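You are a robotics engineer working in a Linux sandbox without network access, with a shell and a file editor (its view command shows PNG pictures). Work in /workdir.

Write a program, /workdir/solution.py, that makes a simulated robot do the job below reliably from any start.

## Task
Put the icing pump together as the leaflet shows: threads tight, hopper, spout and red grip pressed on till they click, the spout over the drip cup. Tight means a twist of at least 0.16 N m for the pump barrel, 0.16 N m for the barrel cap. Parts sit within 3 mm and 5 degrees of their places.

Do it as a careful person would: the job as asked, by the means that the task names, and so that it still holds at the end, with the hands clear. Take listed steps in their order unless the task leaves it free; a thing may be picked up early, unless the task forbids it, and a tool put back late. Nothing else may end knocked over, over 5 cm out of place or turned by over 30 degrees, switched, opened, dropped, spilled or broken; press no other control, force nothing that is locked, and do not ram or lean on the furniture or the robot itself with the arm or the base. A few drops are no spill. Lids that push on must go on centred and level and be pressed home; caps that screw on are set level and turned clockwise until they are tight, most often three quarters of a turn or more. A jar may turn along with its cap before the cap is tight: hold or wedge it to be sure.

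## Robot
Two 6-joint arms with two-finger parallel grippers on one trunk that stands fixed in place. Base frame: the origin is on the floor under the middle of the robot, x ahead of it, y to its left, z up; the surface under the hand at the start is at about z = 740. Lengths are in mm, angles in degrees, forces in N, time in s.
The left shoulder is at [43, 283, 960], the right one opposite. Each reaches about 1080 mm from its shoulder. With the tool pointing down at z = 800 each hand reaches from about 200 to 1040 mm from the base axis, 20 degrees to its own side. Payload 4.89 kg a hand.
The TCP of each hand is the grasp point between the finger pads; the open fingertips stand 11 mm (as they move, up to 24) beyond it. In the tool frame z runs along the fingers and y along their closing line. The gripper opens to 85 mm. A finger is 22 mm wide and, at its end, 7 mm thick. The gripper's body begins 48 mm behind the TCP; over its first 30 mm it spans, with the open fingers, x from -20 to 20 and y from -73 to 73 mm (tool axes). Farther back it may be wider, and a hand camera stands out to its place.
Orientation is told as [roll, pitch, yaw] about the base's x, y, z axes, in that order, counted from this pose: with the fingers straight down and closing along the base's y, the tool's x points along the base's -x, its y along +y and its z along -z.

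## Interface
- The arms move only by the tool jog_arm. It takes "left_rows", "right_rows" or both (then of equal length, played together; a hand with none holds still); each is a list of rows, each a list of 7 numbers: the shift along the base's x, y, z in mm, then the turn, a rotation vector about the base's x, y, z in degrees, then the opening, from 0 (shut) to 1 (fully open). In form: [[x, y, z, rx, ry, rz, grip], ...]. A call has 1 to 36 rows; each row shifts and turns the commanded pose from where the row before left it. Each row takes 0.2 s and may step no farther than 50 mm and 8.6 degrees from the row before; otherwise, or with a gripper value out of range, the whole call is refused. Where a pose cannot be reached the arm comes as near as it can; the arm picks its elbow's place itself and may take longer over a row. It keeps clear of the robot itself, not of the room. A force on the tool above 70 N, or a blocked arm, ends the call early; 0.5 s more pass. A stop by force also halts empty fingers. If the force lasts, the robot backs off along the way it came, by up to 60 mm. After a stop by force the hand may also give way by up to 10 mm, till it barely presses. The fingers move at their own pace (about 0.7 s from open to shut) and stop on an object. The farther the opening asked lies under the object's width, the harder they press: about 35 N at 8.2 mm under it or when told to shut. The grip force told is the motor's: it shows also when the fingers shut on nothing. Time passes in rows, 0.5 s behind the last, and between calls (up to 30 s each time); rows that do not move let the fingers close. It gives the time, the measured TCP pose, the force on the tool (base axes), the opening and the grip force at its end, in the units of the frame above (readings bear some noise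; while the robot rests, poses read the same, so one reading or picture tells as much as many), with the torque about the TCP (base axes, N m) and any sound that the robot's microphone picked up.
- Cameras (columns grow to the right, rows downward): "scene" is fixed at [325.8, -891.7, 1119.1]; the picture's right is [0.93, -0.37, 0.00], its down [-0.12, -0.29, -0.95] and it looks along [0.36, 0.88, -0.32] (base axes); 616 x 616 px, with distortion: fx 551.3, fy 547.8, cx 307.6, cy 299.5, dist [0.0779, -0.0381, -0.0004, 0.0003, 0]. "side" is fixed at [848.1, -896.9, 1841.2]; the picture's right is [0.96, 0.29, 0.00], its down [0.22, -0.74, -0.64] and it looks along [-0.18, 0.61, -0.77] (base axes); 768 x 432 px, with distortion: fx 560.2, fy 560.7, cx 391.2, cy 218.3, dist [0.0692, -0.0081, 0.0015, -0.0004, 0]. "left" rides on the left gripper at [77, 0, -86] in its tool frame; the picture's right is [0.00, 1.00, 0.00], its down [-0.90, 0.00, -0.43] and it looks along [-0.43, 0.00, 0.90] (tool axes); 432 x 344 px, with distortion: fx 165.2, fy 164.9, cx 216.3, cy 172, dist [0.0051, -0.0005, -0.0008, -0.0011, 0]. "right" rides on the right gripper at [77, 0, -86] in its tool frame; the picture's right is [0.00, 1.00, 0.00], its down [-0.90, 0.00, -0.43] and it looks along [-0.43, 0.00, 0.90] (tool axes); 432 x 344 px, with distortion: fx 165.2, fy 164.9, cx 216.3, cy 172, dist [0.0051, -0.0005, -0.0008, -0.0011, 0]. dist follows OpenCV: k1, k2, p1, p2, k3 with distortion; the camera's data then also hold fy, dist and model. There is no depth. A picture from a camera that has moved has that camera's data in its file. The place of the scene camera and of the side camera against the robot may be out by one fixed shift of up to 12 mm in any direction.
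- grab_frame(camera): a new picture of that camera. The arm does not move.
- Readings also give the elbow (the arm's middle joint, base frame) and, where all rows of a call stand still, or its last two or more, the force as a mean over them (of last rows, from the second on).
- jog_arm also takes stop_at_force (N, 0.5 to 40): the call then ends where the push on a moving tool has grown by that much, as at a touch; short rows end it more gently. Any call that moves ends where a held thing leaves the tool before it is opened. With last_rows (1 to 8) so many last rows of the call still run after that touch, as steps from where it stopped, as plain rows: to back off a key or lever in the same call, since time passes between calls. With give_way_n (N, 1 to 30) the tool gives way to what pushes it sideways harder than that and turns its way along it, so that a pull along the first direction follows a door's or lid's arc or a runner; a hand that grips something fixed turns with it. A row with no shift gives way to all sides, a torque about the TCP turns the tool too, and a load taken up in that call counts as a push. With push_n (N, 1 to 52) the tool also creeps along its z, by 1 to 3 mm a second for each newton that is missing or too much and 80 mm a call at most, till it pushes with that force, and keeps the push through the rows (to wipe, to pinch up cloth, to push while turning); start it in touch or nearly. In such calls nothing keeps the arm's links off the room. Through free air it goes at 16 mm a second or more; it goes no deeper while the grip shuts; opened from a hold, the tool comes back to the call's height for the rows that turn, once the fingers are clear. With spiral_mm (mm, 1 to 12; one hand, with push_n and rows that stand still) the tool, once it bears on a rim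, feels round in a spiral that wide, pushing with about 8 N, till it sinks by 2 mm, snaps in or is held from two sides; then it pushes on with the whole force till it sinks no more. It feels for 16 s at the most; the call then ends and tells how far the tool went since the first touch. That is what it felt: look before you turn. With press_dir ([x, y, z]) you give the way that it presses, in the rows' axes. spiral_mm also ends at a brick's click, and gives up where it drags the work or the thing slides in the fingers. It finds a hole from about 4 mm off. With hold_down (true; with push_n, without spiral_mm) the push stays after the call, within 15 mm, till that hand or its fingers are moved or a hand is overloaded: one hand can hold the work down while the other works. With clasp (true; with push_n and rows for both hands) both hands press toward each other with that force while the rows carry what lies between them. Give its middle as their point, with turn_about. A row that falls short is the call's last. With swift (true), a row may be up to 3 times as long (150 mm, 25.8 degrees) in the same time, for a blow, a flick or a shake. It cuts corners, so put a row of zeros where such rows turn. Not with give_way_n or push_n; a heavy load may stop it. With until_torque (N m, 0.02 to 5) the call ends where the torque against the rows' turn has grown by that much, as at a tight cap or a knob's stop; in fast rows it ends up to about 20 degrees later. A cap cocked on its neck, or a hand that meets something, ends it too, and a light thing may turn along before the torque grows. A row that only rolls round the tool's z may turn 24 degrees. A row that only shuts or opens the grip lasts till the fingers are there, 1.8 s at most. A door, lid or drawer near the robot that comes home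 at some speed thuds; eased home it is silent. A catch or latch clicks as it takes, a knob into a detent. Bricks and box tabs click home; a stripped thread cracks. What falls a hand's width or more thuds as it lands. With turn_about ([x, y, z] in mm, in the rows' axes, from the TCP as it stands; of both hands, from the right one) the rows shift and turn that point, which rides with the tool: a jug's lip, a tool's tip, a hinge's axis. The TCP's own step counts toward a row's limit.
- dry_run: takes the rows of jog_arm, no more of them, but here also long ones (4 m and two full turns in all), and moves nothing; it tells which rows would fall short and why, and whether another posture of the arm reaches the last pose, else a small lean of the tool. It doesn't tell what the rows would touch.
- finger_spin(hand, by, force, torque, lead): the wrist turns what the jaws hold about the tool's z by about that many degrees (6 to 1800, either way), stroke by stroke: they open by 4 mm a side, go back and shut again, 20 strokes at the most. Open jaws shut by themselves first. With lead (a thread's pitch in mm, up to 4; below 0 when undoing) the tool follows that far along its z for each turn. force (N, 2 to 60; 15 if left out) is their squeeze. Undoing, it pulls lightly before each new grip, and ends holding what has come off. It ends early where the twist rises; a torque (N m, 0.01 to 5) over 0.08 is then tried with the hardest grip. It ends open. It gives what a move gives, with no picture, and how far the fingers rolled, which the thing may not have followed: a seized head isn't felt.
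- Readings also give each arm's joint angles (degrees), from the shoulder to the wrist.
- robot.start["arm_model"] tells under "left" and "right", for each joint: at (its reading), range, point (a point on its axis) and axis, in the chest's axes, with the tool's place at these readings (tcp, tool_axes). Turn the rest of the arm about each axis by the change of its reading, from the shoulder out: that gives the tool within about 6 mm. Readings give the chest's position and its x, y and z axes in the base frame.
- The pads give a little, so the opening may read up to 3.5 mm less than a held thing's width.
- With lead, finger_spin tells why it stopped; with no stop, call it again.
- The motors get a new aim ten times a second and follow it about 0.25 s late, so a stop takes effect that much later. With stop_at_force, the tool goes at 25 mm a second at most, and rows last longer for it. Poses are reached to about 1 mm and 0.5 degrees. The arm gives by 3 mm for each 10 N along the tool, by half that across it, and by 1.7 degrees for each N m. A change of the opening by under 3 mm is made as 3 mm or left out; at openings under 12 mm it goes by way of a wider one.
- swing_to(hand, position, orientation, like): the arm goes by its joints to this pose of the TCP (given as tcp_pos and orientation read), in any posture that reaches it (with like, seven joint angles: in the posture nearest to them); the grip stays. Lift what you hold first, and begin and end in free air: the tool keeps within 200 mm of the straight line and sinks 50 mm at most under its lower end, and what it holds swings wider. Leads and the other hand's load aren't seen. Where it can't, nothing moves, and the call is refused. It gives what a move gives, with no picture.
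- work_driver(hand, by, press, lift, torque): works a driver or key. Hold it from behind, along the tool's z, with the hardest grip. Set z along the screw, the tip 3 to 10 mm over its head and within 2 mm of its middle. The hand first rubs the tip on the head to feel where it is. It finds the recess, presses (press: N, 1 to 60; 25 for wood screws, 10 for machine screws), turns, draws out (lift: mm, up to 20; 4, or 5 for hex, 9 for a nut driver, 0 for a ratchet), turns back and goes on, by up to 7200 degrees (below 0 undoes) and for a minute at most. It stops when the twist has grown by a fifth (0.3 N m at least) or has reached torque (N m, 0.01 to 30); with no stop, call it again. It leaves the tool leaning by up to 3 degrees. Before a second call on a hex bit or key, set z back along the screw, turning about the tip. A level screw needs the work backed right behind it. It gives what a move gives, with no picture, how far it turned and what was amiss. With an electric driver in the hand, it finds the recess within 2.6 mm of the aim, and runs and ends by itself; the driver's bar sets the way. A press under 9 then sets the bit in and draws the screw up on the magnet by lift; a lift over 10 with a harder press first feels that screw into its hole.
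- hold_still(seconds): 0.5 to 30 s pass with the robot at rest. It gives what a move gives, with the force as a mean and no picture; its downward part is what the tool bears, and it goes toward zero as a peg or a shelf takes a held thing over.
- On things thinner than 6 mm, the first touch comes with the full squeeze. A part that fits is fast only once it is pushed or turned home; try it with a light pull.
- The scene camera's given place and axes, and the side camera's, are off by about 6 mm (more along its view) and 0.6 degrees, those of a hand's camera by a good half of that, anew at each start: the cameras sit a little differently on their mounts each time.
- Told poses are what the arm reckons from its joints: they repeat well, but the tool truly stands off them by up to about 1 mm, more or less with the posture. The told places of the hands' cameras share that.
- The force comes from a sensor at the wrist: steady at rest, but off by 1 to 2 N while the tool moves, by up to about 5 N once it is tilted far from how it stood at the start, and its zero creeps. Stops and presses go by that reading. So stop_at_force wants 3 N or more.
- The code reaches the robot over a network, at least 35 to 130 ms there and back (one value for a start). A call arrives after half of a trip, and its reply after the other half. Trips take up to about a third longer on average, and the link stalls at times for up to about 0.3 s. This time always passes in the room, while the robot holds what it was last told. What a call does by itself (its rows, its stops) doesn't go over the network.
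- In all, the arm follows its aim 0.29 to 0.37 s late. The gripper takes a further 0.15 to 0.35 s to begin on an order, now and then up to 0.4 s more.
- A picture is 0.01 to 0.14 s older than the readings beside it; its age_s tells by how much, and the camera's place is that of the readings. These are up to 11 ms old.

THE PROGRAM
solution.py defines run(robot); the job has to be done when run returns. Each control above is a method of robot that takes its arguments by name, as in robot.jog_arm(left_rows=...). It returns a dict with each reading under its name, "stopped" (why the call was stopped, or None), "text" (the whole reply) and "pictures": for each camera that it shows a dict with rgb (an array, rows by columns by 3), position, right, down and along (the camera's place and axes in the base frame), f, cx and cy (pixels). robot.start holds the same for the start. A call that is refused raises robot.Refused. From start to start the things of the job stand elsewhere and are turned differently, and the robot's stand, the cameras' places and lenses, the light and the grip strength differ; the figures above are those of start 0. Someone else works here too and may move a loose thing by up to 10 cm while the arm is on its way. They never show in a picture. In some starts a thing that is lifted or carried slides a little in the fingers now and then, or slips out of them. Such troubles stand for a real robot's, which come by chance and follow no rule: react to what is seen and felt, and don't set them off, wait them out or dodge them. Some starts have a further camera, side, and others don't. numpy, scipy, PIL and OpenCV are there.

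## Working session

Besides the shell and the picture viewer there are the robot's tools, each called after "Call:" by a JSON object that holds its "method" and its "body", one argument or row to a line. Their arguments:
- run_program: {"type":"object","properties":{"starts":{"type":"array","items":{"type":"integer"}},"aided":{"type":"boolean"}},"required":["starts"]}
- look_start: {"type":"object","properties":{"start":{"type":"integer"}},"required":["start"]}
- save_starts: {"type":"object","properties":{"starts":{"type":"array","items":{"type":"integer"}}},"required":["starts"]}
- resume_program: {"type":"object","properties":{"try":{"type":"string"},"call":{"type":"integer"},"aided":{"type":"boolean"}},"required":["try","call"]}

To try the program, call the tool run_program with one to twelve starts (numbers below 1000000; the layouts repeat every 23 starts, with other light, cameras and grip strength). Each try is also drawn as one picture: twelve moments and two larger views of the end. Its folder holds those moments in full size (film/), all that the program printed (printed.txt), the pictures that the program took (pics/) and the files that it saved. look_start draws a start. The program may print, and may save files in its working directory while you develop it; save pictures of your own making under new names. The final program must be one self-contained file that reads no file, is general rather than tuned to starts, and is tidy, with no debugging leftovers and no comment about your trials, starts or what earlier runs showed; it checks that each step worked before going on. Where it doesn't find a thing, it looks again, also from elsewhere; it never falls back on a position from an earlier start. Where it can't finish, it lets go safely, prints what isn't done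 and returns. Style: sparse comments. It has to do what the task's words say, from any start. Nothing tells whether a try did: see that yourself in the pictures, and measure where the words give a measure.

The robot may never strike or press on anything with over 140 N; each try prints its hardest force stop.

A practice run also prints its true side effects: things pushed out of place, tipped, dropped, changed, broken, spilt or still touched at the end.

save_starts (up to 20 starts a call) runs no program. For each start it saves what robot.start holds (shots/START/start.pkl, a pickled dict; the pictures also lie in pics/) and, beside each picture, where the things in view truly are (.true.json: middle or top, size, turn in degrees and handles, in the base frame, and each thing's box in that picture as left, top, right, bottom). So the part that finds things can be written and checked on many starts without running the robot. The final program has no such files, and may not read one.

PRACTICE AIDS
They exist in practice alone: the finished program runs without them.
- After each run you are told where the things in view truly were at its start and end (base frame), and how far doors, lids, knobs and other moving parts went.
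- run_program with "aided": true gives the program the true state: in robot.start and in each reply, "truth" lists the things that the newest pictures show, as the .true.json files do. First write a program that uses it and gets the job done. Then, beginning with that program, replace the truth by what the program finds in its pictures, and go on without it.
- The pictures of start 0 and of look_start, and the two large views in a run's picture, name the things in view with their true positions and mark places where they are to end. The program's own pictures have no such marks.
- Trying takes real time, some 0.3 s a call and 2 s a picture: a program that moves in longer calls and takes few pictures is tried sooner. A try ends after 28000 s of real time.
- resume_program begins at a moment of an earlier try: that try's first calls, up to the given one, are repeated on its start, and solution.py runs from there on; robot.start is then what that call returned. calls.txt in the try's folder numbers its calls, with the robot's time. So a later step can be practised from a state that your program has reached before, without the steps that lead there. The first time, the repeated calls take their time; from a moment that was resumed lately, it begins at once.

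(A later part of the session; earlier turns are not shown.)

View /workdir/tmp/m.png

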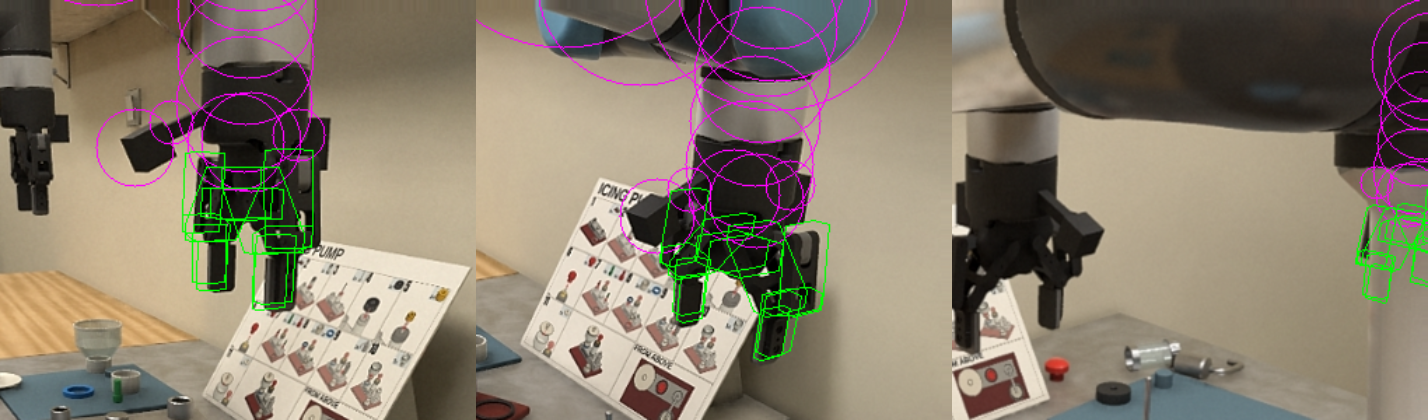

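```bash
cd /workdir && ls dev && cat dev/m1_geom.py
```

```text
base0.py
collect.py
data.py
fitdims.py
lib.py
m1_geom.py
m2_vision.py
m3_things.py
mont.py
motion0.py
par.sh
rect.py
t_base.py
t_cal.py
t_dbg.py
t_dims.py
t_fing.py
t_fix.py
t_grip.py
t_parts.py
t_show.py
t_show2.py
t_spout.py
"""Assembles the icing pump in the leaflet's order, finding every part with the hand cameras."""
from functools import cached_property

import cv2
import numpy as np
from scipy.spatial import ConvexHull, cKDTree
from scipy.spatial.transform import Rotation

# ---------------------------------------------------------------- geometry (mm, degrees)

X, Y, Z = np.eye(3)
DOWN = np.diag([-1.0, 1.0, -1.0])


def turn(vec):
    return Rotation.from_rotvec(vec, degrees=True).as_matrix()


def turn_of(rot):
    return Rotation.from_matrix(rot).as_rotvec(degrees=True)


def norm(v):
    return np.linalg.norm(v, axis=-1)


def unit(v):
    v = np.asarray(v, float)
    return v / np.maximum(norm(v), 1e-9)[..., None]


def dot(a, b):
    return (a * b).sum(-1)


def angle(a, b):
    return np.degrees(np.arccos(np.clip(dot(unit(a), unit(b)), -1, 1)))


def heading(v):
    return np.degrees(np.arctan2(v[1], v[0]))


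def wrap(deg):
    return (deg + 180) % 360 - 180


def pose(pos=(0, 0, 0), rot=np.eye(3)):
    T = np.eye(4)
    T[:3, :3], T[:3, 3] = rot, pos
    return T


def inverse(T):
    return pose(-T[:3, 3] @ T[:3, :3], T[:3, :3].T)


def apply(T, pts):
    return np.asarray(pts, float) @ T[:3, :3].T + T[:3, 3]


def shifted(T, by):
    return pose(T[:3, 3] + by, T[:3, :3])


def spin(deg):
    return pose(rot=turn(Z * deg))


def tilt_of(T):
    return angle(T[:3, 2], Z)


def swing(a, b):
    """The shortest rotation that takes direction a to direction b."""
    axis = np.cross(a, b)
    if norm(axis) < 1e-9:
        axis = np.cross(a, X if abs(a[0]) < 0.9 else Y)
    return turn(unit(axis) * angle(a, b))


def grid(*axes):
    return np.stack(np.meshgrid(*axes, indexing="ij"), -1).reshape(-1, len(axes))


def circle(r, z, gap):
    t = np.linspace(0, 2 * np.pi, max(8, int(2 * np.pi * r / gap)), endpoint=False)
    return np.c_[r * np.cos(t), r * np.sin(t), z + 0 * t]


# ---------------------------------------------------------------- the robot's build

def fingertip(width):
    """How far the fingertips stand beyond the TCP."""
    return 57.15 * np.sqrt(1 - ((width / 2 - 5.9) / 57.15) ** 2) - 32.8


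def finger_links(width):
    """The links of one finger as slabs: both ends in the tool's (y, z), the radius, and half the width in x."""
    y, z = width / 2, fingertip(width)
    knuckle = (55 + width / 12, -63 - width / 3.6)
    return [((y + 3.5, z - 3), (y + 3.5, z - 34), 3.5, 11), ((y + 8, z - 11), (y + 9, z - 44), 6, 11.5),
            ((y + 7, z - 44.5), (y + 25.7, z - 51), 6, 13.5), ((y + 7, z - 44.5), (12.7, -76.6), 6, 19.5),
            ((y + 25.7, z - 51), knuckle, 7, 13.5), ((0, -58), (15, -58), 10, 20)]


def finger_corners(width):
    clouds = []
    for a, b, r, half in finger_links(width):
        pts = np.vstack([grid([-half, 0, half], [y - r, y + r], [z - r, z + r]) for y, z in (a, b)])
        clouds += [pts, pts * [1, -1, 1]]
    return np.array(clouds)


# balls (x, y, z, radius) round the gripper's body, its camera and the wrist
BODY = np.array([(0, y, -100, 36) for y in (-12, 12)] + [(0, 0, z, 48) for z in range(-125, -250, -30)]
                + [(82, 0, -96, 27), (55, 0, -112, 16), (-45, 0, -105, 20)], float)


def hand_distance(pts, width):
    """How near these points, given in the tool's frame, come to the hand."""
    if not len(pts):
        return np.inf
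    least = (norm(pts[:, None] - BODY[:, :3]) - BODY[:, 3]).min()
    pts = pts[(abs(pts[:, 0]) < 45) & (pts[:, 2] < 50)]
    yz = np.c_[abs(pts[:, 1]), pts[:, 2]]
    for a, b, r, half in finger_links(width) if len(pts) else ():
        way = np.subtract(b, a)
        side = norm(yz - a - np.clip((yz - a) @ way / (way @ way), 0, 1)[:, None] * way) - r
        least = min(least, np.hypot(np.maximum(side, 0), np.maximum(abs(pts[:, 0]) - half, 0)).min())
    return least


class Chain:
    """Kinematics of one arm, in the posture (elbow up, wrist unflipped) that it starts in."""

    def __init__(self, model, chest):
        live = [i for i, a in enumerate(model["axis"]) if norm(np.array(a)) > 0.5]
        self.at = np.array(model["at"])[live]
        self.low, self.high = np.array(model["range"])[live].T
        self.points = np.array(model["point"])[live] + chest
        self.axes = unit(np.array(model["axis"])[live])
        self.tool = pose(np.array(model["tcp"]) + chest, Rotation.from_matrix(np.array(model["tool_axes"]).T).as_matrix())
        p, n = self.points, self.axes[1]
        self.reach = dot(self.tool[:3, 3] - p[4], self.tool[:3, 2])
        wrist = self.tool[:3, 3] - self.reach * self.tool[:3, 2]
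        self.offset = dot(wrist - p[0], n)
        self.links = [v - dot(v, n) * n for v in (p[2] - p[1], p[3] - p[2], wrist - p[3])]
        self.flip = np.sign(dot(np.cross(n, self.tool[:3, 2]), self.links[2]))

    def forward(self, q):
        """The tool's rotations for a stack of joint angles."""
        R = np.eye(3)
        for axis, d in zip(self.axes, (q - self.at).T):
            R = R @ turn(np.outer(d, axis))
        return R @ self.tool[:3, :3]

    def solve(self, T):
        """For a stack of tool poses: joint angles, the room to any limit (below 0: out of reach) and the wrist's joints."""
        T = np.asarray(T).reshape(-1, 4, 4)
        z = T[:, :3, 2]
        rel = T[:, :3, 3] - self.reach * z - self.points[0]
        az = np.arctan2(rel[:, 1], rel[:, 0]) - np.arcsin(np.clip(self.offset / norm(rel[:, :2]), -1, 1))
        ahead = np.stack([np.cos(az), np.sin(az), 0 * az], 1)
        n = np.cross(Z, ahead)
        m = self.flip * unit(np.cross(n, z))
        upper, fore, short = (norm(v) for v in self.links)
        span = rel - self.offset * n - short * m
        dist = norm(span)
        lift = np.arccos(np.clip((upper ** 2 + dist ** 2 - fore ** 2) / (2 * upper * dist), -1, 1))[:, None]
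        u = upper * (np.cos(lift) * unit(span) + np.sin(lift) * np.cross(unit(span), n))
        wanted = (n, u, span - u, m, z, T[:, :3, 0])
        rest = (self.axes[1], *self.links, self.tool[:3, 2], self.tool[:3, 0])
        R, q = np.tile(np.eye(3), (len(T), 1, 1)), []
        for axis, a, b in zip(self.axes, rest, wanted):
            k, a = R @ axis, R @ a
            d = np.degrees(np.arctan2(dot(np.cross(a, b), k), dot(a, b) - dot(a, k) * dot(b, k)))
            R = turn(k * d[:, None]) @ R
            q.append(d)
        middle = (self.low + self.high) / 2
        q = middle + wrap(self.at + np.array(q).T - middle)
        slack = np.minimum(q - self.low, self.high - q).min(1)
        slack = np.minimum(slack, (upper + fore - dist) / 2 - 5)
        wrist = self.points[0] + np.stack([rel, rel - short * m, span, 0.7 * span + 0.3 * u], 1)
        return q, np.minimum(slack, 90 - abs(abs(q[:, 4]) - 90) - 15), wrist
```

```bash
cd /workdir && cat dev/m2_vision.py
```

```text
# ---------------------------------------------------------------- shapes

class Shape:
    """A rigid body of turned pieces and boxes, which knows its edges as seen from any place."""

    CELL, BEVEL = 0.25, 0.3

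    def __init__(self):
        self.rings, self.walls, self.lines, self.turned, self.boxes, self.sheets = [], [], [], [], [], []

    def lathe(self, profile, place=np.eye(4), soft=(), clear=False):
        """Adds the solid whose section is the (r, z) profile. Corners listed in soft show only against the background."""
        p = np.array(profile, float)
        faces = unit(np.roll(p, -1, 0) - p)[:, ::-1] * [1, -1]
        for i, (corner, a, b) in enumerate(zip(p, np.roll(faces, 1, 0), faces)):
            rounding = 0.0 if i in soft or clear else self.BEVEL * (a[0] * b[1] - a[1] * b[0])
            if corner[0] > 0 and not (clear and i in soft):
                self.rings.append((place, *(corner - rounding * (a + b)), (a, b) if i in soft else None))
        self.walls += [(place, *a, *b) for a, b in zip(p, p[1:]) if b[1] > a[1] and a[0] + b[0] > 0]
        for a, b in zip(p, p[1:]):
            self.sheets += [apply(place, circle(r, z, 3)) for r, z in np.linspace(a, b, int(norm(b - a) / 3) + 2)]
        if not clear:
            low = p[:, 1].min()
            mask = np.zeros((int(np.ptp(p[:, 1]) / self.CELL) + 12, int(p[:, 0].max() / self.CELL) + 12), np.uint8)
            cv2.fillPoly(mask, [np.int32(((p - [0, low]) / self.CELL + [0, 4]) * 16)], 1, shift=4)
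            self.turned.append((inverse(place), low, cv2.erode(mask, np.ones((5, 5), np.uint8)) > 0))
        return self

    def rod(self, a, b, r):
        a, b = np.array(a, float), np.array(b, float)
        self.lathe([(0, 0), (r, 0), (r, norm(b - a)), (0, norm(b - a))], pose(a, swing(Z, b - a)))
        del self.rings[-2:]

    def box(self, low, high, trim=0.0):
        low, high = np.array(low, float), np.array(high, float)
        self.boxes.append((low + 0.3, high - 0.3))
        for z in (low[2], high[2]):
            self.lines += [([low[0] + trim, y, z], [high[0] - trim, y, z]) for y in (low[1], high[1])]
            self.lines += [([x, low[1] + trim, z], [x, high[1] - trim, z]) for x in (low[0], high[0])]
        self.sheets.append(grid(*zip(low, high)))
        return self

    @cached_property
    def skin(self):
        return np.vstack(self.sheets)

    @cached_property
    def hull(self):
        return self.skin[ConvexHull(self.skin).vertices]

    @cached_property
    def centre(self):
        return (self.skin.min(0) + self.skin.max(0)) / 2

    @cached_property
    def radius(self):
        return norm(self.hull - self.centre).max()

    def holds(self, pts):
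        inside = np.zeros(pts.shape[:-1], bool)
        for back, low, mask in self.turned:
            p = apply(back, pts)
            row = np.clip((p[..., 2] - low) / self.CELL + 4.5, 0, mask.shape[0] - 1).astype(int)
            col = np.minimum(np.hypot(p[..., 0], p[..., 1]) / self.CELL + 0.5, mask.shape[1] - 1).astype(int)
            inside |= mask[row, col]
        for low, high in self.boxes:
            inside |= ((pts > low) & (pts < high)).all(-1)
        return inside

    def outline(self, eye, gap, covers=()):
        """Points about gap apart on the edges seen from eye, and their directions. covers: (shape, way into its frame)."""
        pts, ways, lines = [], [], list(self.lines)
        for place, r, z, faces in self.rings:
            p = circle(r, z, gap)
            if faces:
                ray = apply(inverse(place), eye) - p
                ray = np.c_[dot(ray[:, :2], p[:, :2]) / r, ray[:, 2]]
                p = p[(ray @ faces[0]) * (ray @ faces[1]) < 0]
            pts.append(apply(place, p))
            ways.append(np.c_[-p[:, 1], p[:, 0], 0 * p[:, 2]] / r @ place[:3, :3].T)
        for place, r0, z0, r1, z1 in self.walls:
            e = apply(inverse(place), eye)
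            c = (r0 + (r1 - r0) / (z1 - z0) * (e[2] - z0)) / max(np.hypot(e[0], e[1]), 1e-6)
            if abs(c) < 1:
                for t in np.arctan2(e[1], e[0]) + np.arccos(c) * np.array([1, -1]):
                    lines.append(apply(place, [[r * np.cos(t), r * np.sin(t), z] for r, z in ((r0, z0), (r1, z1))]))
        for a, b in np.array(lines).reshape(-1, 2, 3):
            n = int(round(norm(b - a) / gap))
            pts.append(a + np.outer((np.arange(n) + 0.5) / max(n, 1), b - a))
            ways.append(np.tile(unit(b - a), (n, 1)))
        pts, ways = np.vstack(pts), np.vstack(ways)
        rays = pts[:, None] + unit(eye - pts)[:, None] * np.cumsum(np.linspace(0.9, 5.0, 32))[:, None]
        seen = ~self.holds(rays).any(1)
        for shape, into in covers:
            seen[seen] = ~shape.holds(apply(into, rays[seen])).any(1)
        return pts[seen], ways[seen]

    @cached_property
    def sketches(self):
        """Outlines of one length from all round, and a tree that picks one by the direction of view."""
        k = np.arange(200) + 0.5
        z = 1 - 2 * k / len(k)
        sides = np.c_[np.sqrt(1 - z * z) * np.cos(2.4 * k), np.sqrt(1 - z * z) * np.sin(2.4 * k), z]
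        table = []
        for side in sides:
            edge = np.stack(self.outline(self.centre + side * 230, self.radius / 12))
            table.append(edge[:, np.linspace(0, edge.shape[1] - 1, 48).astype(int)])
        return cKDTree(sides), np.float32(table)


# ---------------------------------------------------------------- seeing

# ranges of hue, saturation and brightness
COLOURS = {
    "red": ((-16, 16), (0.4, 1), (0.15, 9)),
    "maroon": ((-20, 16), (0.2, 1), (0.15, 9)),
    "yellow": ((38, 60), (0.45, 1), (0.25, 9)),
    "green": ((110, 165), (0.33, 1), (0.1, 9)),
    "blue": ((200, 225), (0.44, 1), (0.2, 9)),
    "slate": ((185, 220), (0.15, 0.42), (0.2, 9)),
    "black": ((-60, 300), (0, 0.22), (0, 0.38)),
    "white": ((-60, 300), (0, 0.15), (0.36, 9)),
    "grey": ((-60, 300), (0, 0.2), (0.15, 9)),
}
MOUNT = pose([76.8, 0, -85.8], turn(Y * -25.49) @ turn(Z * 90))


class Camera:
    """A hand camera's own faults: how far its mount is off, and its colour cast."""

    def __init__(self):
        self.error, self.white = np.eye(4), np.ones(3)

    def balance(self, views):
        px = np.vstack([v.rgb[:190:3, ::3].reshape(-1, 3) for v in views])
        px = px[(px.max(1) > 0.55) & (px.max(1) < 0.95) & (np.ptp(px, axis=1) < 0.25 * px.max(1))]
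        if len(px) > 500:
            self.white = np.median(px / px.mean(1, keepdims=True), 0)


class View:
    """One picture of a hand camera, freed of distortion."""

    BINS = 8

    def __init__(self, picture, camera, width):
        self.camera, self.width, self.tints = camera, width, {}
        self.told = pose(picture["position"], Rotation.from_matrix(np.array([picture[k] for k in ("right", "down", "along")]).T).as_matrix())
        self.focal = np.float32([picture["f"], picture.get("fy", picture["f"])])
        self.middle = np.float32([picture["cx"], picture["cy"]])
        K = np.vstack([np.c_[np.diag(self.focal), self.middle], Z])
        self.size = np.array(picture["rgb"].shape[1::-1])
        maps = cv2.initUndistortRectifyMap(K, np.array(picture.get("dist", [0.0] * 5), float), None, K, tuple(self.size), cv2.CV_32FC1)
        self.rgb = cv2.remap(np.float32(picture["rgb"]) / 255, *maps, cv2.INTER_CUBIC, borderMode=cv2.BORDER_REPLICATE).clip(0, 1)
        self.soft = cv2.GaussianBlur(np.sqrt(self.rgb), (0, 0), 0.6)

    @property
    def place(self):
        return self.told @ self.camera.error

    @property
    def eye(self):
        return self.place[:3, 3]

    def pixels(self, pts):
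        return pts[..., :2] / np.maximum(pts[..., 2:], 1) * self.focal + self.middle

    def project(self, pts):
        return self.pixels(apply(inverse(self.place), pts))

    def at(self, image, uv, *layer):
        col, row = (np.clip(uv[..., k] + 0.5, 0, self.size[k] - 1).astype(np.int32) for k in (0, 1))
        return image[(*layer, row, col)]

    def free(self, things=()):
        """Where the picture shows neither the fingers nor these things."""
        mask = np.zeros(self.size[::-1], np.uint8)
        mask[3:280, 3:-3] = 1
        clouds = [apply(inverse(MOUNT @ self.camera.error), c) for c in finger_corners(self.width)]
        for pts in clouds + [apply(inverse(self.place) @ t.pose, t.shape.hull) for t in things]:
            if (pts[:, 2] > 5).any():
                cv2.fillConvexPoly(mask, cv2.convexHull(np.int32(self.pixels(pts).clip(-2e4, 2e4).round())), 0)
        return cv2.erode(mask, np.ones((5, 5), np.uint8)) > 0

    def tint(self, colour):
        if colour not in self.tints:
            hsv = cv2.cvtColor(np.float32(cv2.GaussianBlur(self.rgb, (0, 0), 0.7) / self.camera.white), cv2.COLOR_RGB2HSV)
            hsv[..., 0] = (hsv[..., 0] + 60) % 360 - 60
            low, high = np.array(COLOURS[colour]).T
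            self.tints[colour] = ((hsv >= low) & (hsv <= high)).all(-1)
        return self.tints[colour]

    @cached_property
    def response(self):
        """For each direction, how near each pixel is to an edge that runs that way (in hundredths)."""
        gx, gy = (cv2.Sobel(self.soft, cv2.CV_32F, *d, scale=0.125) for d in ((1, 0), (0, 1)))
        a, b = dot(gx, gx) - dot(gy, gy), 2 * dot(gx, gy)
        size, across = np.hypot(a, b) ** 0.5, np.arctan2(b, a) / 2
        v, u = np.indices(size.shape, np.float32)
        sides = [cv2.remap(size, u + s * np.cos(across), v + s * np.sin(across), cv2.INTER_LINEAR) for s in (-1, 1)]
        edge = np.clip((size - 0.01) / 0.025, 0, 1) * (size >= np.maximum(*sides))
        layers = [edge * np.clip(-np.cos(2 * (across - np.pi * k / self.BINS)), 0, 1) ** 3 for k in range(self.BINS)]
        layers = np.array([np.minimum(3 * cv2.GaussianBlur(np.float32(m), (0, 0), 1.2), 1) for m in layers])
        return np.int8(100 * (layers - cv2.GaussianBlur(layers.mean(0), (0, 0), 5)))

    def bins(self, way):
        return np.round(np.arctan2(way[..., 1], way[..., 0]) * (self.BINS / np.pi)).astype(np.int32) % self.BINS

    def edges(self, shape, T, free, covers, reach, slide=0):
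        """Pairs outline points with the picture's edges within reach pixels: points, normals, offsets, weights.

        With slide, the outline is first shifted as a whole, by up to so many pixels, to where it fits best."""
        eye = apply(inverse(T), self.eye)
        gap = max(shape.radius / 40, 1.5 * norm(eye - shape.centre) / self.focal[0])
        pts, ways = shape.outline(eye, gap, [(c.shape, inverse(c.pose) @ T) for c in covers])
        uv = self.project(apply(T, pts))
        along = unit(self.project(apply(T, pts + 0.1 * ways)) - uv)
        pts = apply(T, pts)
        keep = self.at(free, uv) & ((pts - self.eye) @ self.place[:3, 2] > 20)
        pts, uv, along = pts[keep], uv[keep], along[keep]
        if not len(pts):
            return pts, uv, np.zeros(0), np.zeros(0)
        normal, shift = along[:, ::-1] * [1, -1], np.zeros(2)
        if slide:
            shifts = grid(*[np.arange(-slide, slide + 1)] * 2)
            shift = shifts[self.at(self.response, uv + shifts[:, None], self.bins(along)).sum(1).argmax()]
        s = np.arange(-reach - 1, reach + 1.01, 0.5)
        line = (uv + shift)[:, None] + normal[:, None] * s[:, None]
        cuts = [cv2.remap(self.soft, np.float32(line + k * along[:, None]), None, cv2.INTER_CUBIC) for k in (-1, 0, 1)]
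        mean = sum(cuts) / 3
        step = norm(mean[:, 2:] - mean[:, :-2])
        skew = norm(cuts[2] - cuts[0])[:, 2:-2] / 2
        before, here, after, s = step[:, :-2], step[:, 1:-1], step[:, 2:], s[2:-2]
        strength = np.clip((here - 1.5 * skew - 0.005) / 0.03, 0, 1) * (here >= after) * (here > before)
        best = np.arange(len(pts)), (strength * np.minimum(here, 0.1) ** 0.5 * np.exp(-2 * (s / reach) ** 2)).argmax(1)
        fine = np.clip(0.25 * (before - after) / np.minimum(before - 2 * here + after, -1e-6), -0.25, 0.25)
        return pts, normal, s[best[1]] + fine[best] + normal @ shift, strength[best]


class Sight:
    """Views in which to find a thing. The others are blanked out; covers only hide what lies behind them."""

    def __init__(self, views, others=(), covers=()):
        self.views, self.covers = [(v, v.free(others)) for v in views], covers

    def fit(self, thing, T, slack=(9, 9, 9, 9, 9, 9), reaches=(4, 3, 2, 1.5, 1.5), slide=0, axes=np.eye(3), camera=None):
        """The pose near T whose outline fits best. slack (mm, degrees, along axes) holds it back; a camera given is set right too."""
        stiff = 1 / np.square(np.r_[slack, [6.0] * 3 + [0.8] * 3 if camera else [1e-5] * 6])
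        total = np.zeros(12)
        for turn_number, reach in enumerate(reaches):
            middle, rows, offs, weights = apply(T, thing.shape.centre), [], [], []
            for view, free in self.views:
                pts, normal, off, weight = view.edges(thing.shape, T, free, self.covers, reach, slide * (turn_number == 0))
                seen, g = apply(inverse(view.place), pts), normal * view.focal
                g = np.c_[g, -dot(g, seen[:, :2]) / seen[:, 2]] / seen[:, 2:]
                world = g @ view.place[:3, :3].T
                rows.append(np.c_[world @ axes, np.radians(np.cross(pts - middle, world)) @ axes, -g, -np.radians(np.cross(seen, g))])
                offs.append(off)
                weights.append(weight)
            J, off, weight = np.vstack(rows), np.concatenate(offs), np.concatenate(weights)
            x = np.zeros(12)
            for scale in (reach + slide * (turn_number == 0), reach / 2, reach / 3, reach / 3):
                w = weight / (1 + ((off - J @ x) / scale) ** 2)
                x = np.linalg.solve(J.T * w @ J + np.diag(stiff), J.T @ (w * off) - stiff * total)
            total += x
            rot = turn(axes @ x[3:6])
            T = pose(middle - rot @ middle + axes @ x[:3], rot) @ T
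            if camera:
                camera.error = camera.error @ pose(x[6:9], turn(x[9:]))
        return T

    def support(self, thing, T):
        """The share of the outline that lies on edges, lessened where the colour is wrong or little is seen."""
        hits, total, tinted = 0.0, 0.0, []
        for view, free in self.views:
            _, _, off, weight = view.edges(thing.shape, T, free, self.covers, 1.5)
            hits, total = hits + (weight * np.exp(-(off / 0.9) ** 2)).sum(), total + len(off)
            uv = view.project(apply(T, thing.core))
            tinted += list(view.at(view.tint(thing.colour), uv)[view.at(free, uv)])
        return hits / (total + 2 * min(thing.shape.radius, 50)) * min(1.0, sum(tinted) / (len(tinted) + 1) / 0.6)

    def settle(self, thing, T, floor, slide=0):
        """Fits the thing as it can rest near T, leaning or flat on the floor: support, pose and whether it is flat."""
        shape = thing.shape
        T = self.fit(thing, T, (9, 9, 9, 4, 4, 6), (3, 2, 1.5, 1.5), slide)
        gap = floor.gap(apply(T, shape.skin))
        fits = [(self.support(thing, T) / (1 + (gap / (15 if gap > 0 else 8)) ** 2), T, False)]
        if abs(T[2, 2]) > 0.85:
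            rot, middle = swing(T[:3, 2], Z * np.sign(T[2, 2])) @ T[:3, :3], apply(T, shape.centre)
            F = pose(middle - rot @ shape.centre, rot)
            F = self.fit(thing, shifted(F, -Z * floor.gap(apply(F, shape.skin))), (9, 9, 0.05, 0.01, 0.01, 6), (3, 2, 1.5, 1.5))
            if abs(floor.gap(apply(F, shape.skin))) < 1:
                fits.append((self.support(thing, F) * 1.1, F, True))
        return max(fits, key=lambda f: f[0])

    def rate(self, thing, rot, middle, thin=1):
        """Like support, but rough and for many poses, given as rotations and places of the thing's centre."""
        shape = thing.shape
        tree, table = shape.sketches
        hits, total, tinted, tried = np.zeros((4, len(rot)), np.float32)
        for view, free in self.views:
            centre = np.float32(apply(inverse(view.place), middle))
            near = (centre[:, 2] > 30) & (norm(centre) < 330 + 1.5 * shape.radius)
            near = np.flatnonzero(near & (abs(view.pixels(centre) - view.size / 2) < view.size * 0.6).all(1))
            for i in np.array_split(near, len(near) // 4000 + 1):
                R, c = np.float32(rot[i].transpose(0, 2, 1) @ view.place[:3, :3]), centre[i, None]
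                edge = table[tree.query(-unit((R @ c.transpose(0, 2, 1))[..., 0]))[1]][:, :, ::thin]
                pts = (edge[:, 0] - np.float32(shape.centre)) @ R + c
                uv = view.pixels(pts)
                ok = view.at(free, uv)
                hits[i] += (view.at(view.response, uv, view.bins(view.pixels(pts + edge[:, 1] @ R) - uv)) * ok).sum(1)
                total[i] += ok.sum(1)
                uv = view.pixels(np.float32(thing.core[::thin] - shape.centre) @ R + c)
                ok = view.at(free, uv)
                tinted[i] += (view.at(view.tint(thing.colour), uv) & ok).sum(1)
                tried[i] += ok.sum(1)
        return (hits / 100 / (total + 48 / thin) + 0.1) * np.minimum(1, tinted / (tried + 1) / 0.7)

    def likely(self, thing, spots):
        """For each spot, how much of the thing's colour and how many edges the views show round it."""
        tinted, busy, seen = np.zeros((3, len(spots)))
        for view, free in self.views:
            uv, far = view.project(spots), (spots - view.eye) @ view.place[:3, 2]
            ok = view.at(free, uv) & (far > 30) & (norm(spots - view.eye) < 330 + thing.shape.radius)
            blur = (int(thing.shape.radius * 1.2) | 1,) * 2
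            tinted += ok * view.at(cv2.blur(np.float32(view.tint(thing.colour) & free), blur), uv)
            busy += ok * view.at(cv2.blur(np.float32(view.response.max(0) * free), blur), uv)
            seen += ok
        return np.minimum(tinted, 0.2 * seen) * busy / (seen + 0.5) ** 2

    def search(self, thing, spots, floor, rng, keep=6):
        """The best fits of the thing, resting in any way at any of these spots on the floor."""
        shape, found = thing.shape, []
        spots = spots[np.argsort(-self.likely(thing, spots + Z * min(shape.radius / 2, 15)))]
        for rots in thing.rests:
            some = spots[:thing.tries // len(rots)]
            rot = np.repeat(rots, len(some), 0)
            middle = np.tile(some, (len(rots), 1)) - Z * ((shape.hull - shape.centre) @ rots[0][2]).min()
            first = np.argsort(-self.rate(thing, rot, middle, thin=2))[:2000]
            first = first[distinct(rot[first], middle[first], thing, 6, 40)]
            found.append((rot[first], middle[first]))
        rot, middle = (np.vstack(a) for a in zip(*found))
        feet = shape.hull[::len(shape.hull) // 40 + 1] - shape.centre
        for spread in (1.0, 1.0, 0.7, 0.7, 0.5, 0.4, 0.3):
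            jitter = rng.normal(size=(2, len(rot), 16, 3)) * spread * (np.arange(16) > 0)[:, None]
            rots = turn(jitter[0].reshape(-1, 3) * min(8, 300 / shape.radius)) @ np.repeat(rot, 16, 0)
            middles = (middle[:, None] + jitter[1] * 2).reshape(-1, 3)
            gap = floor.gap(feet @ rots.transpose(0, 2, 1) + middles[:, None])
            score = (self.rate(thing, rots, middles) / (1 + (gap / 20) ** 2)).reshape(-1, 16)
            best = (np.arange(len(rot)) * 16 + score.argmax(1))[np.argsort(-score.max(1))]
            rot, middle = rots[best], middles[best]
        fits = [self.near(middle[i], shape.radius).settle(thing, pose(middle[i] - rot[i] @ shape.centre, rot[i]), floor)
                for i in distinct(rot, middle, thing, 8, keep)]
        return sorted(fits, key=lambda f: -f[0])

    def near(self, point, radius):
        """The few views that show this place best."""
        close = Sight([], covers=self.covers)
        seeing = [(v, f) for v, f in self.views if v.at(f, v.project(point)) or radius > 100]
        close.views = sorted(seeing, key=lambda s: norm(s[0].eye - point))[:4 if radius < 100 else 8] or self.views[:1]
        return close


def distinct(rot, middle, thing, apart, count):
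    """The first poses of a list that differ from all those taken before them."""
    taken, left = [], np.ones(len(rot), bool)
    while left.any() and len(taken) < count:
        i = left.argmax()
        taken.append(i)
        alike = dot(rot[:, :, thing.telling], rot[i, :, thing.telling]) > 0.85
        left &= ~(alike & (norm(middle - middle[i]) < apart) & (dot(rot[:, :, 2], rot[i, :, 2]) > 0.85))
    return taken
```

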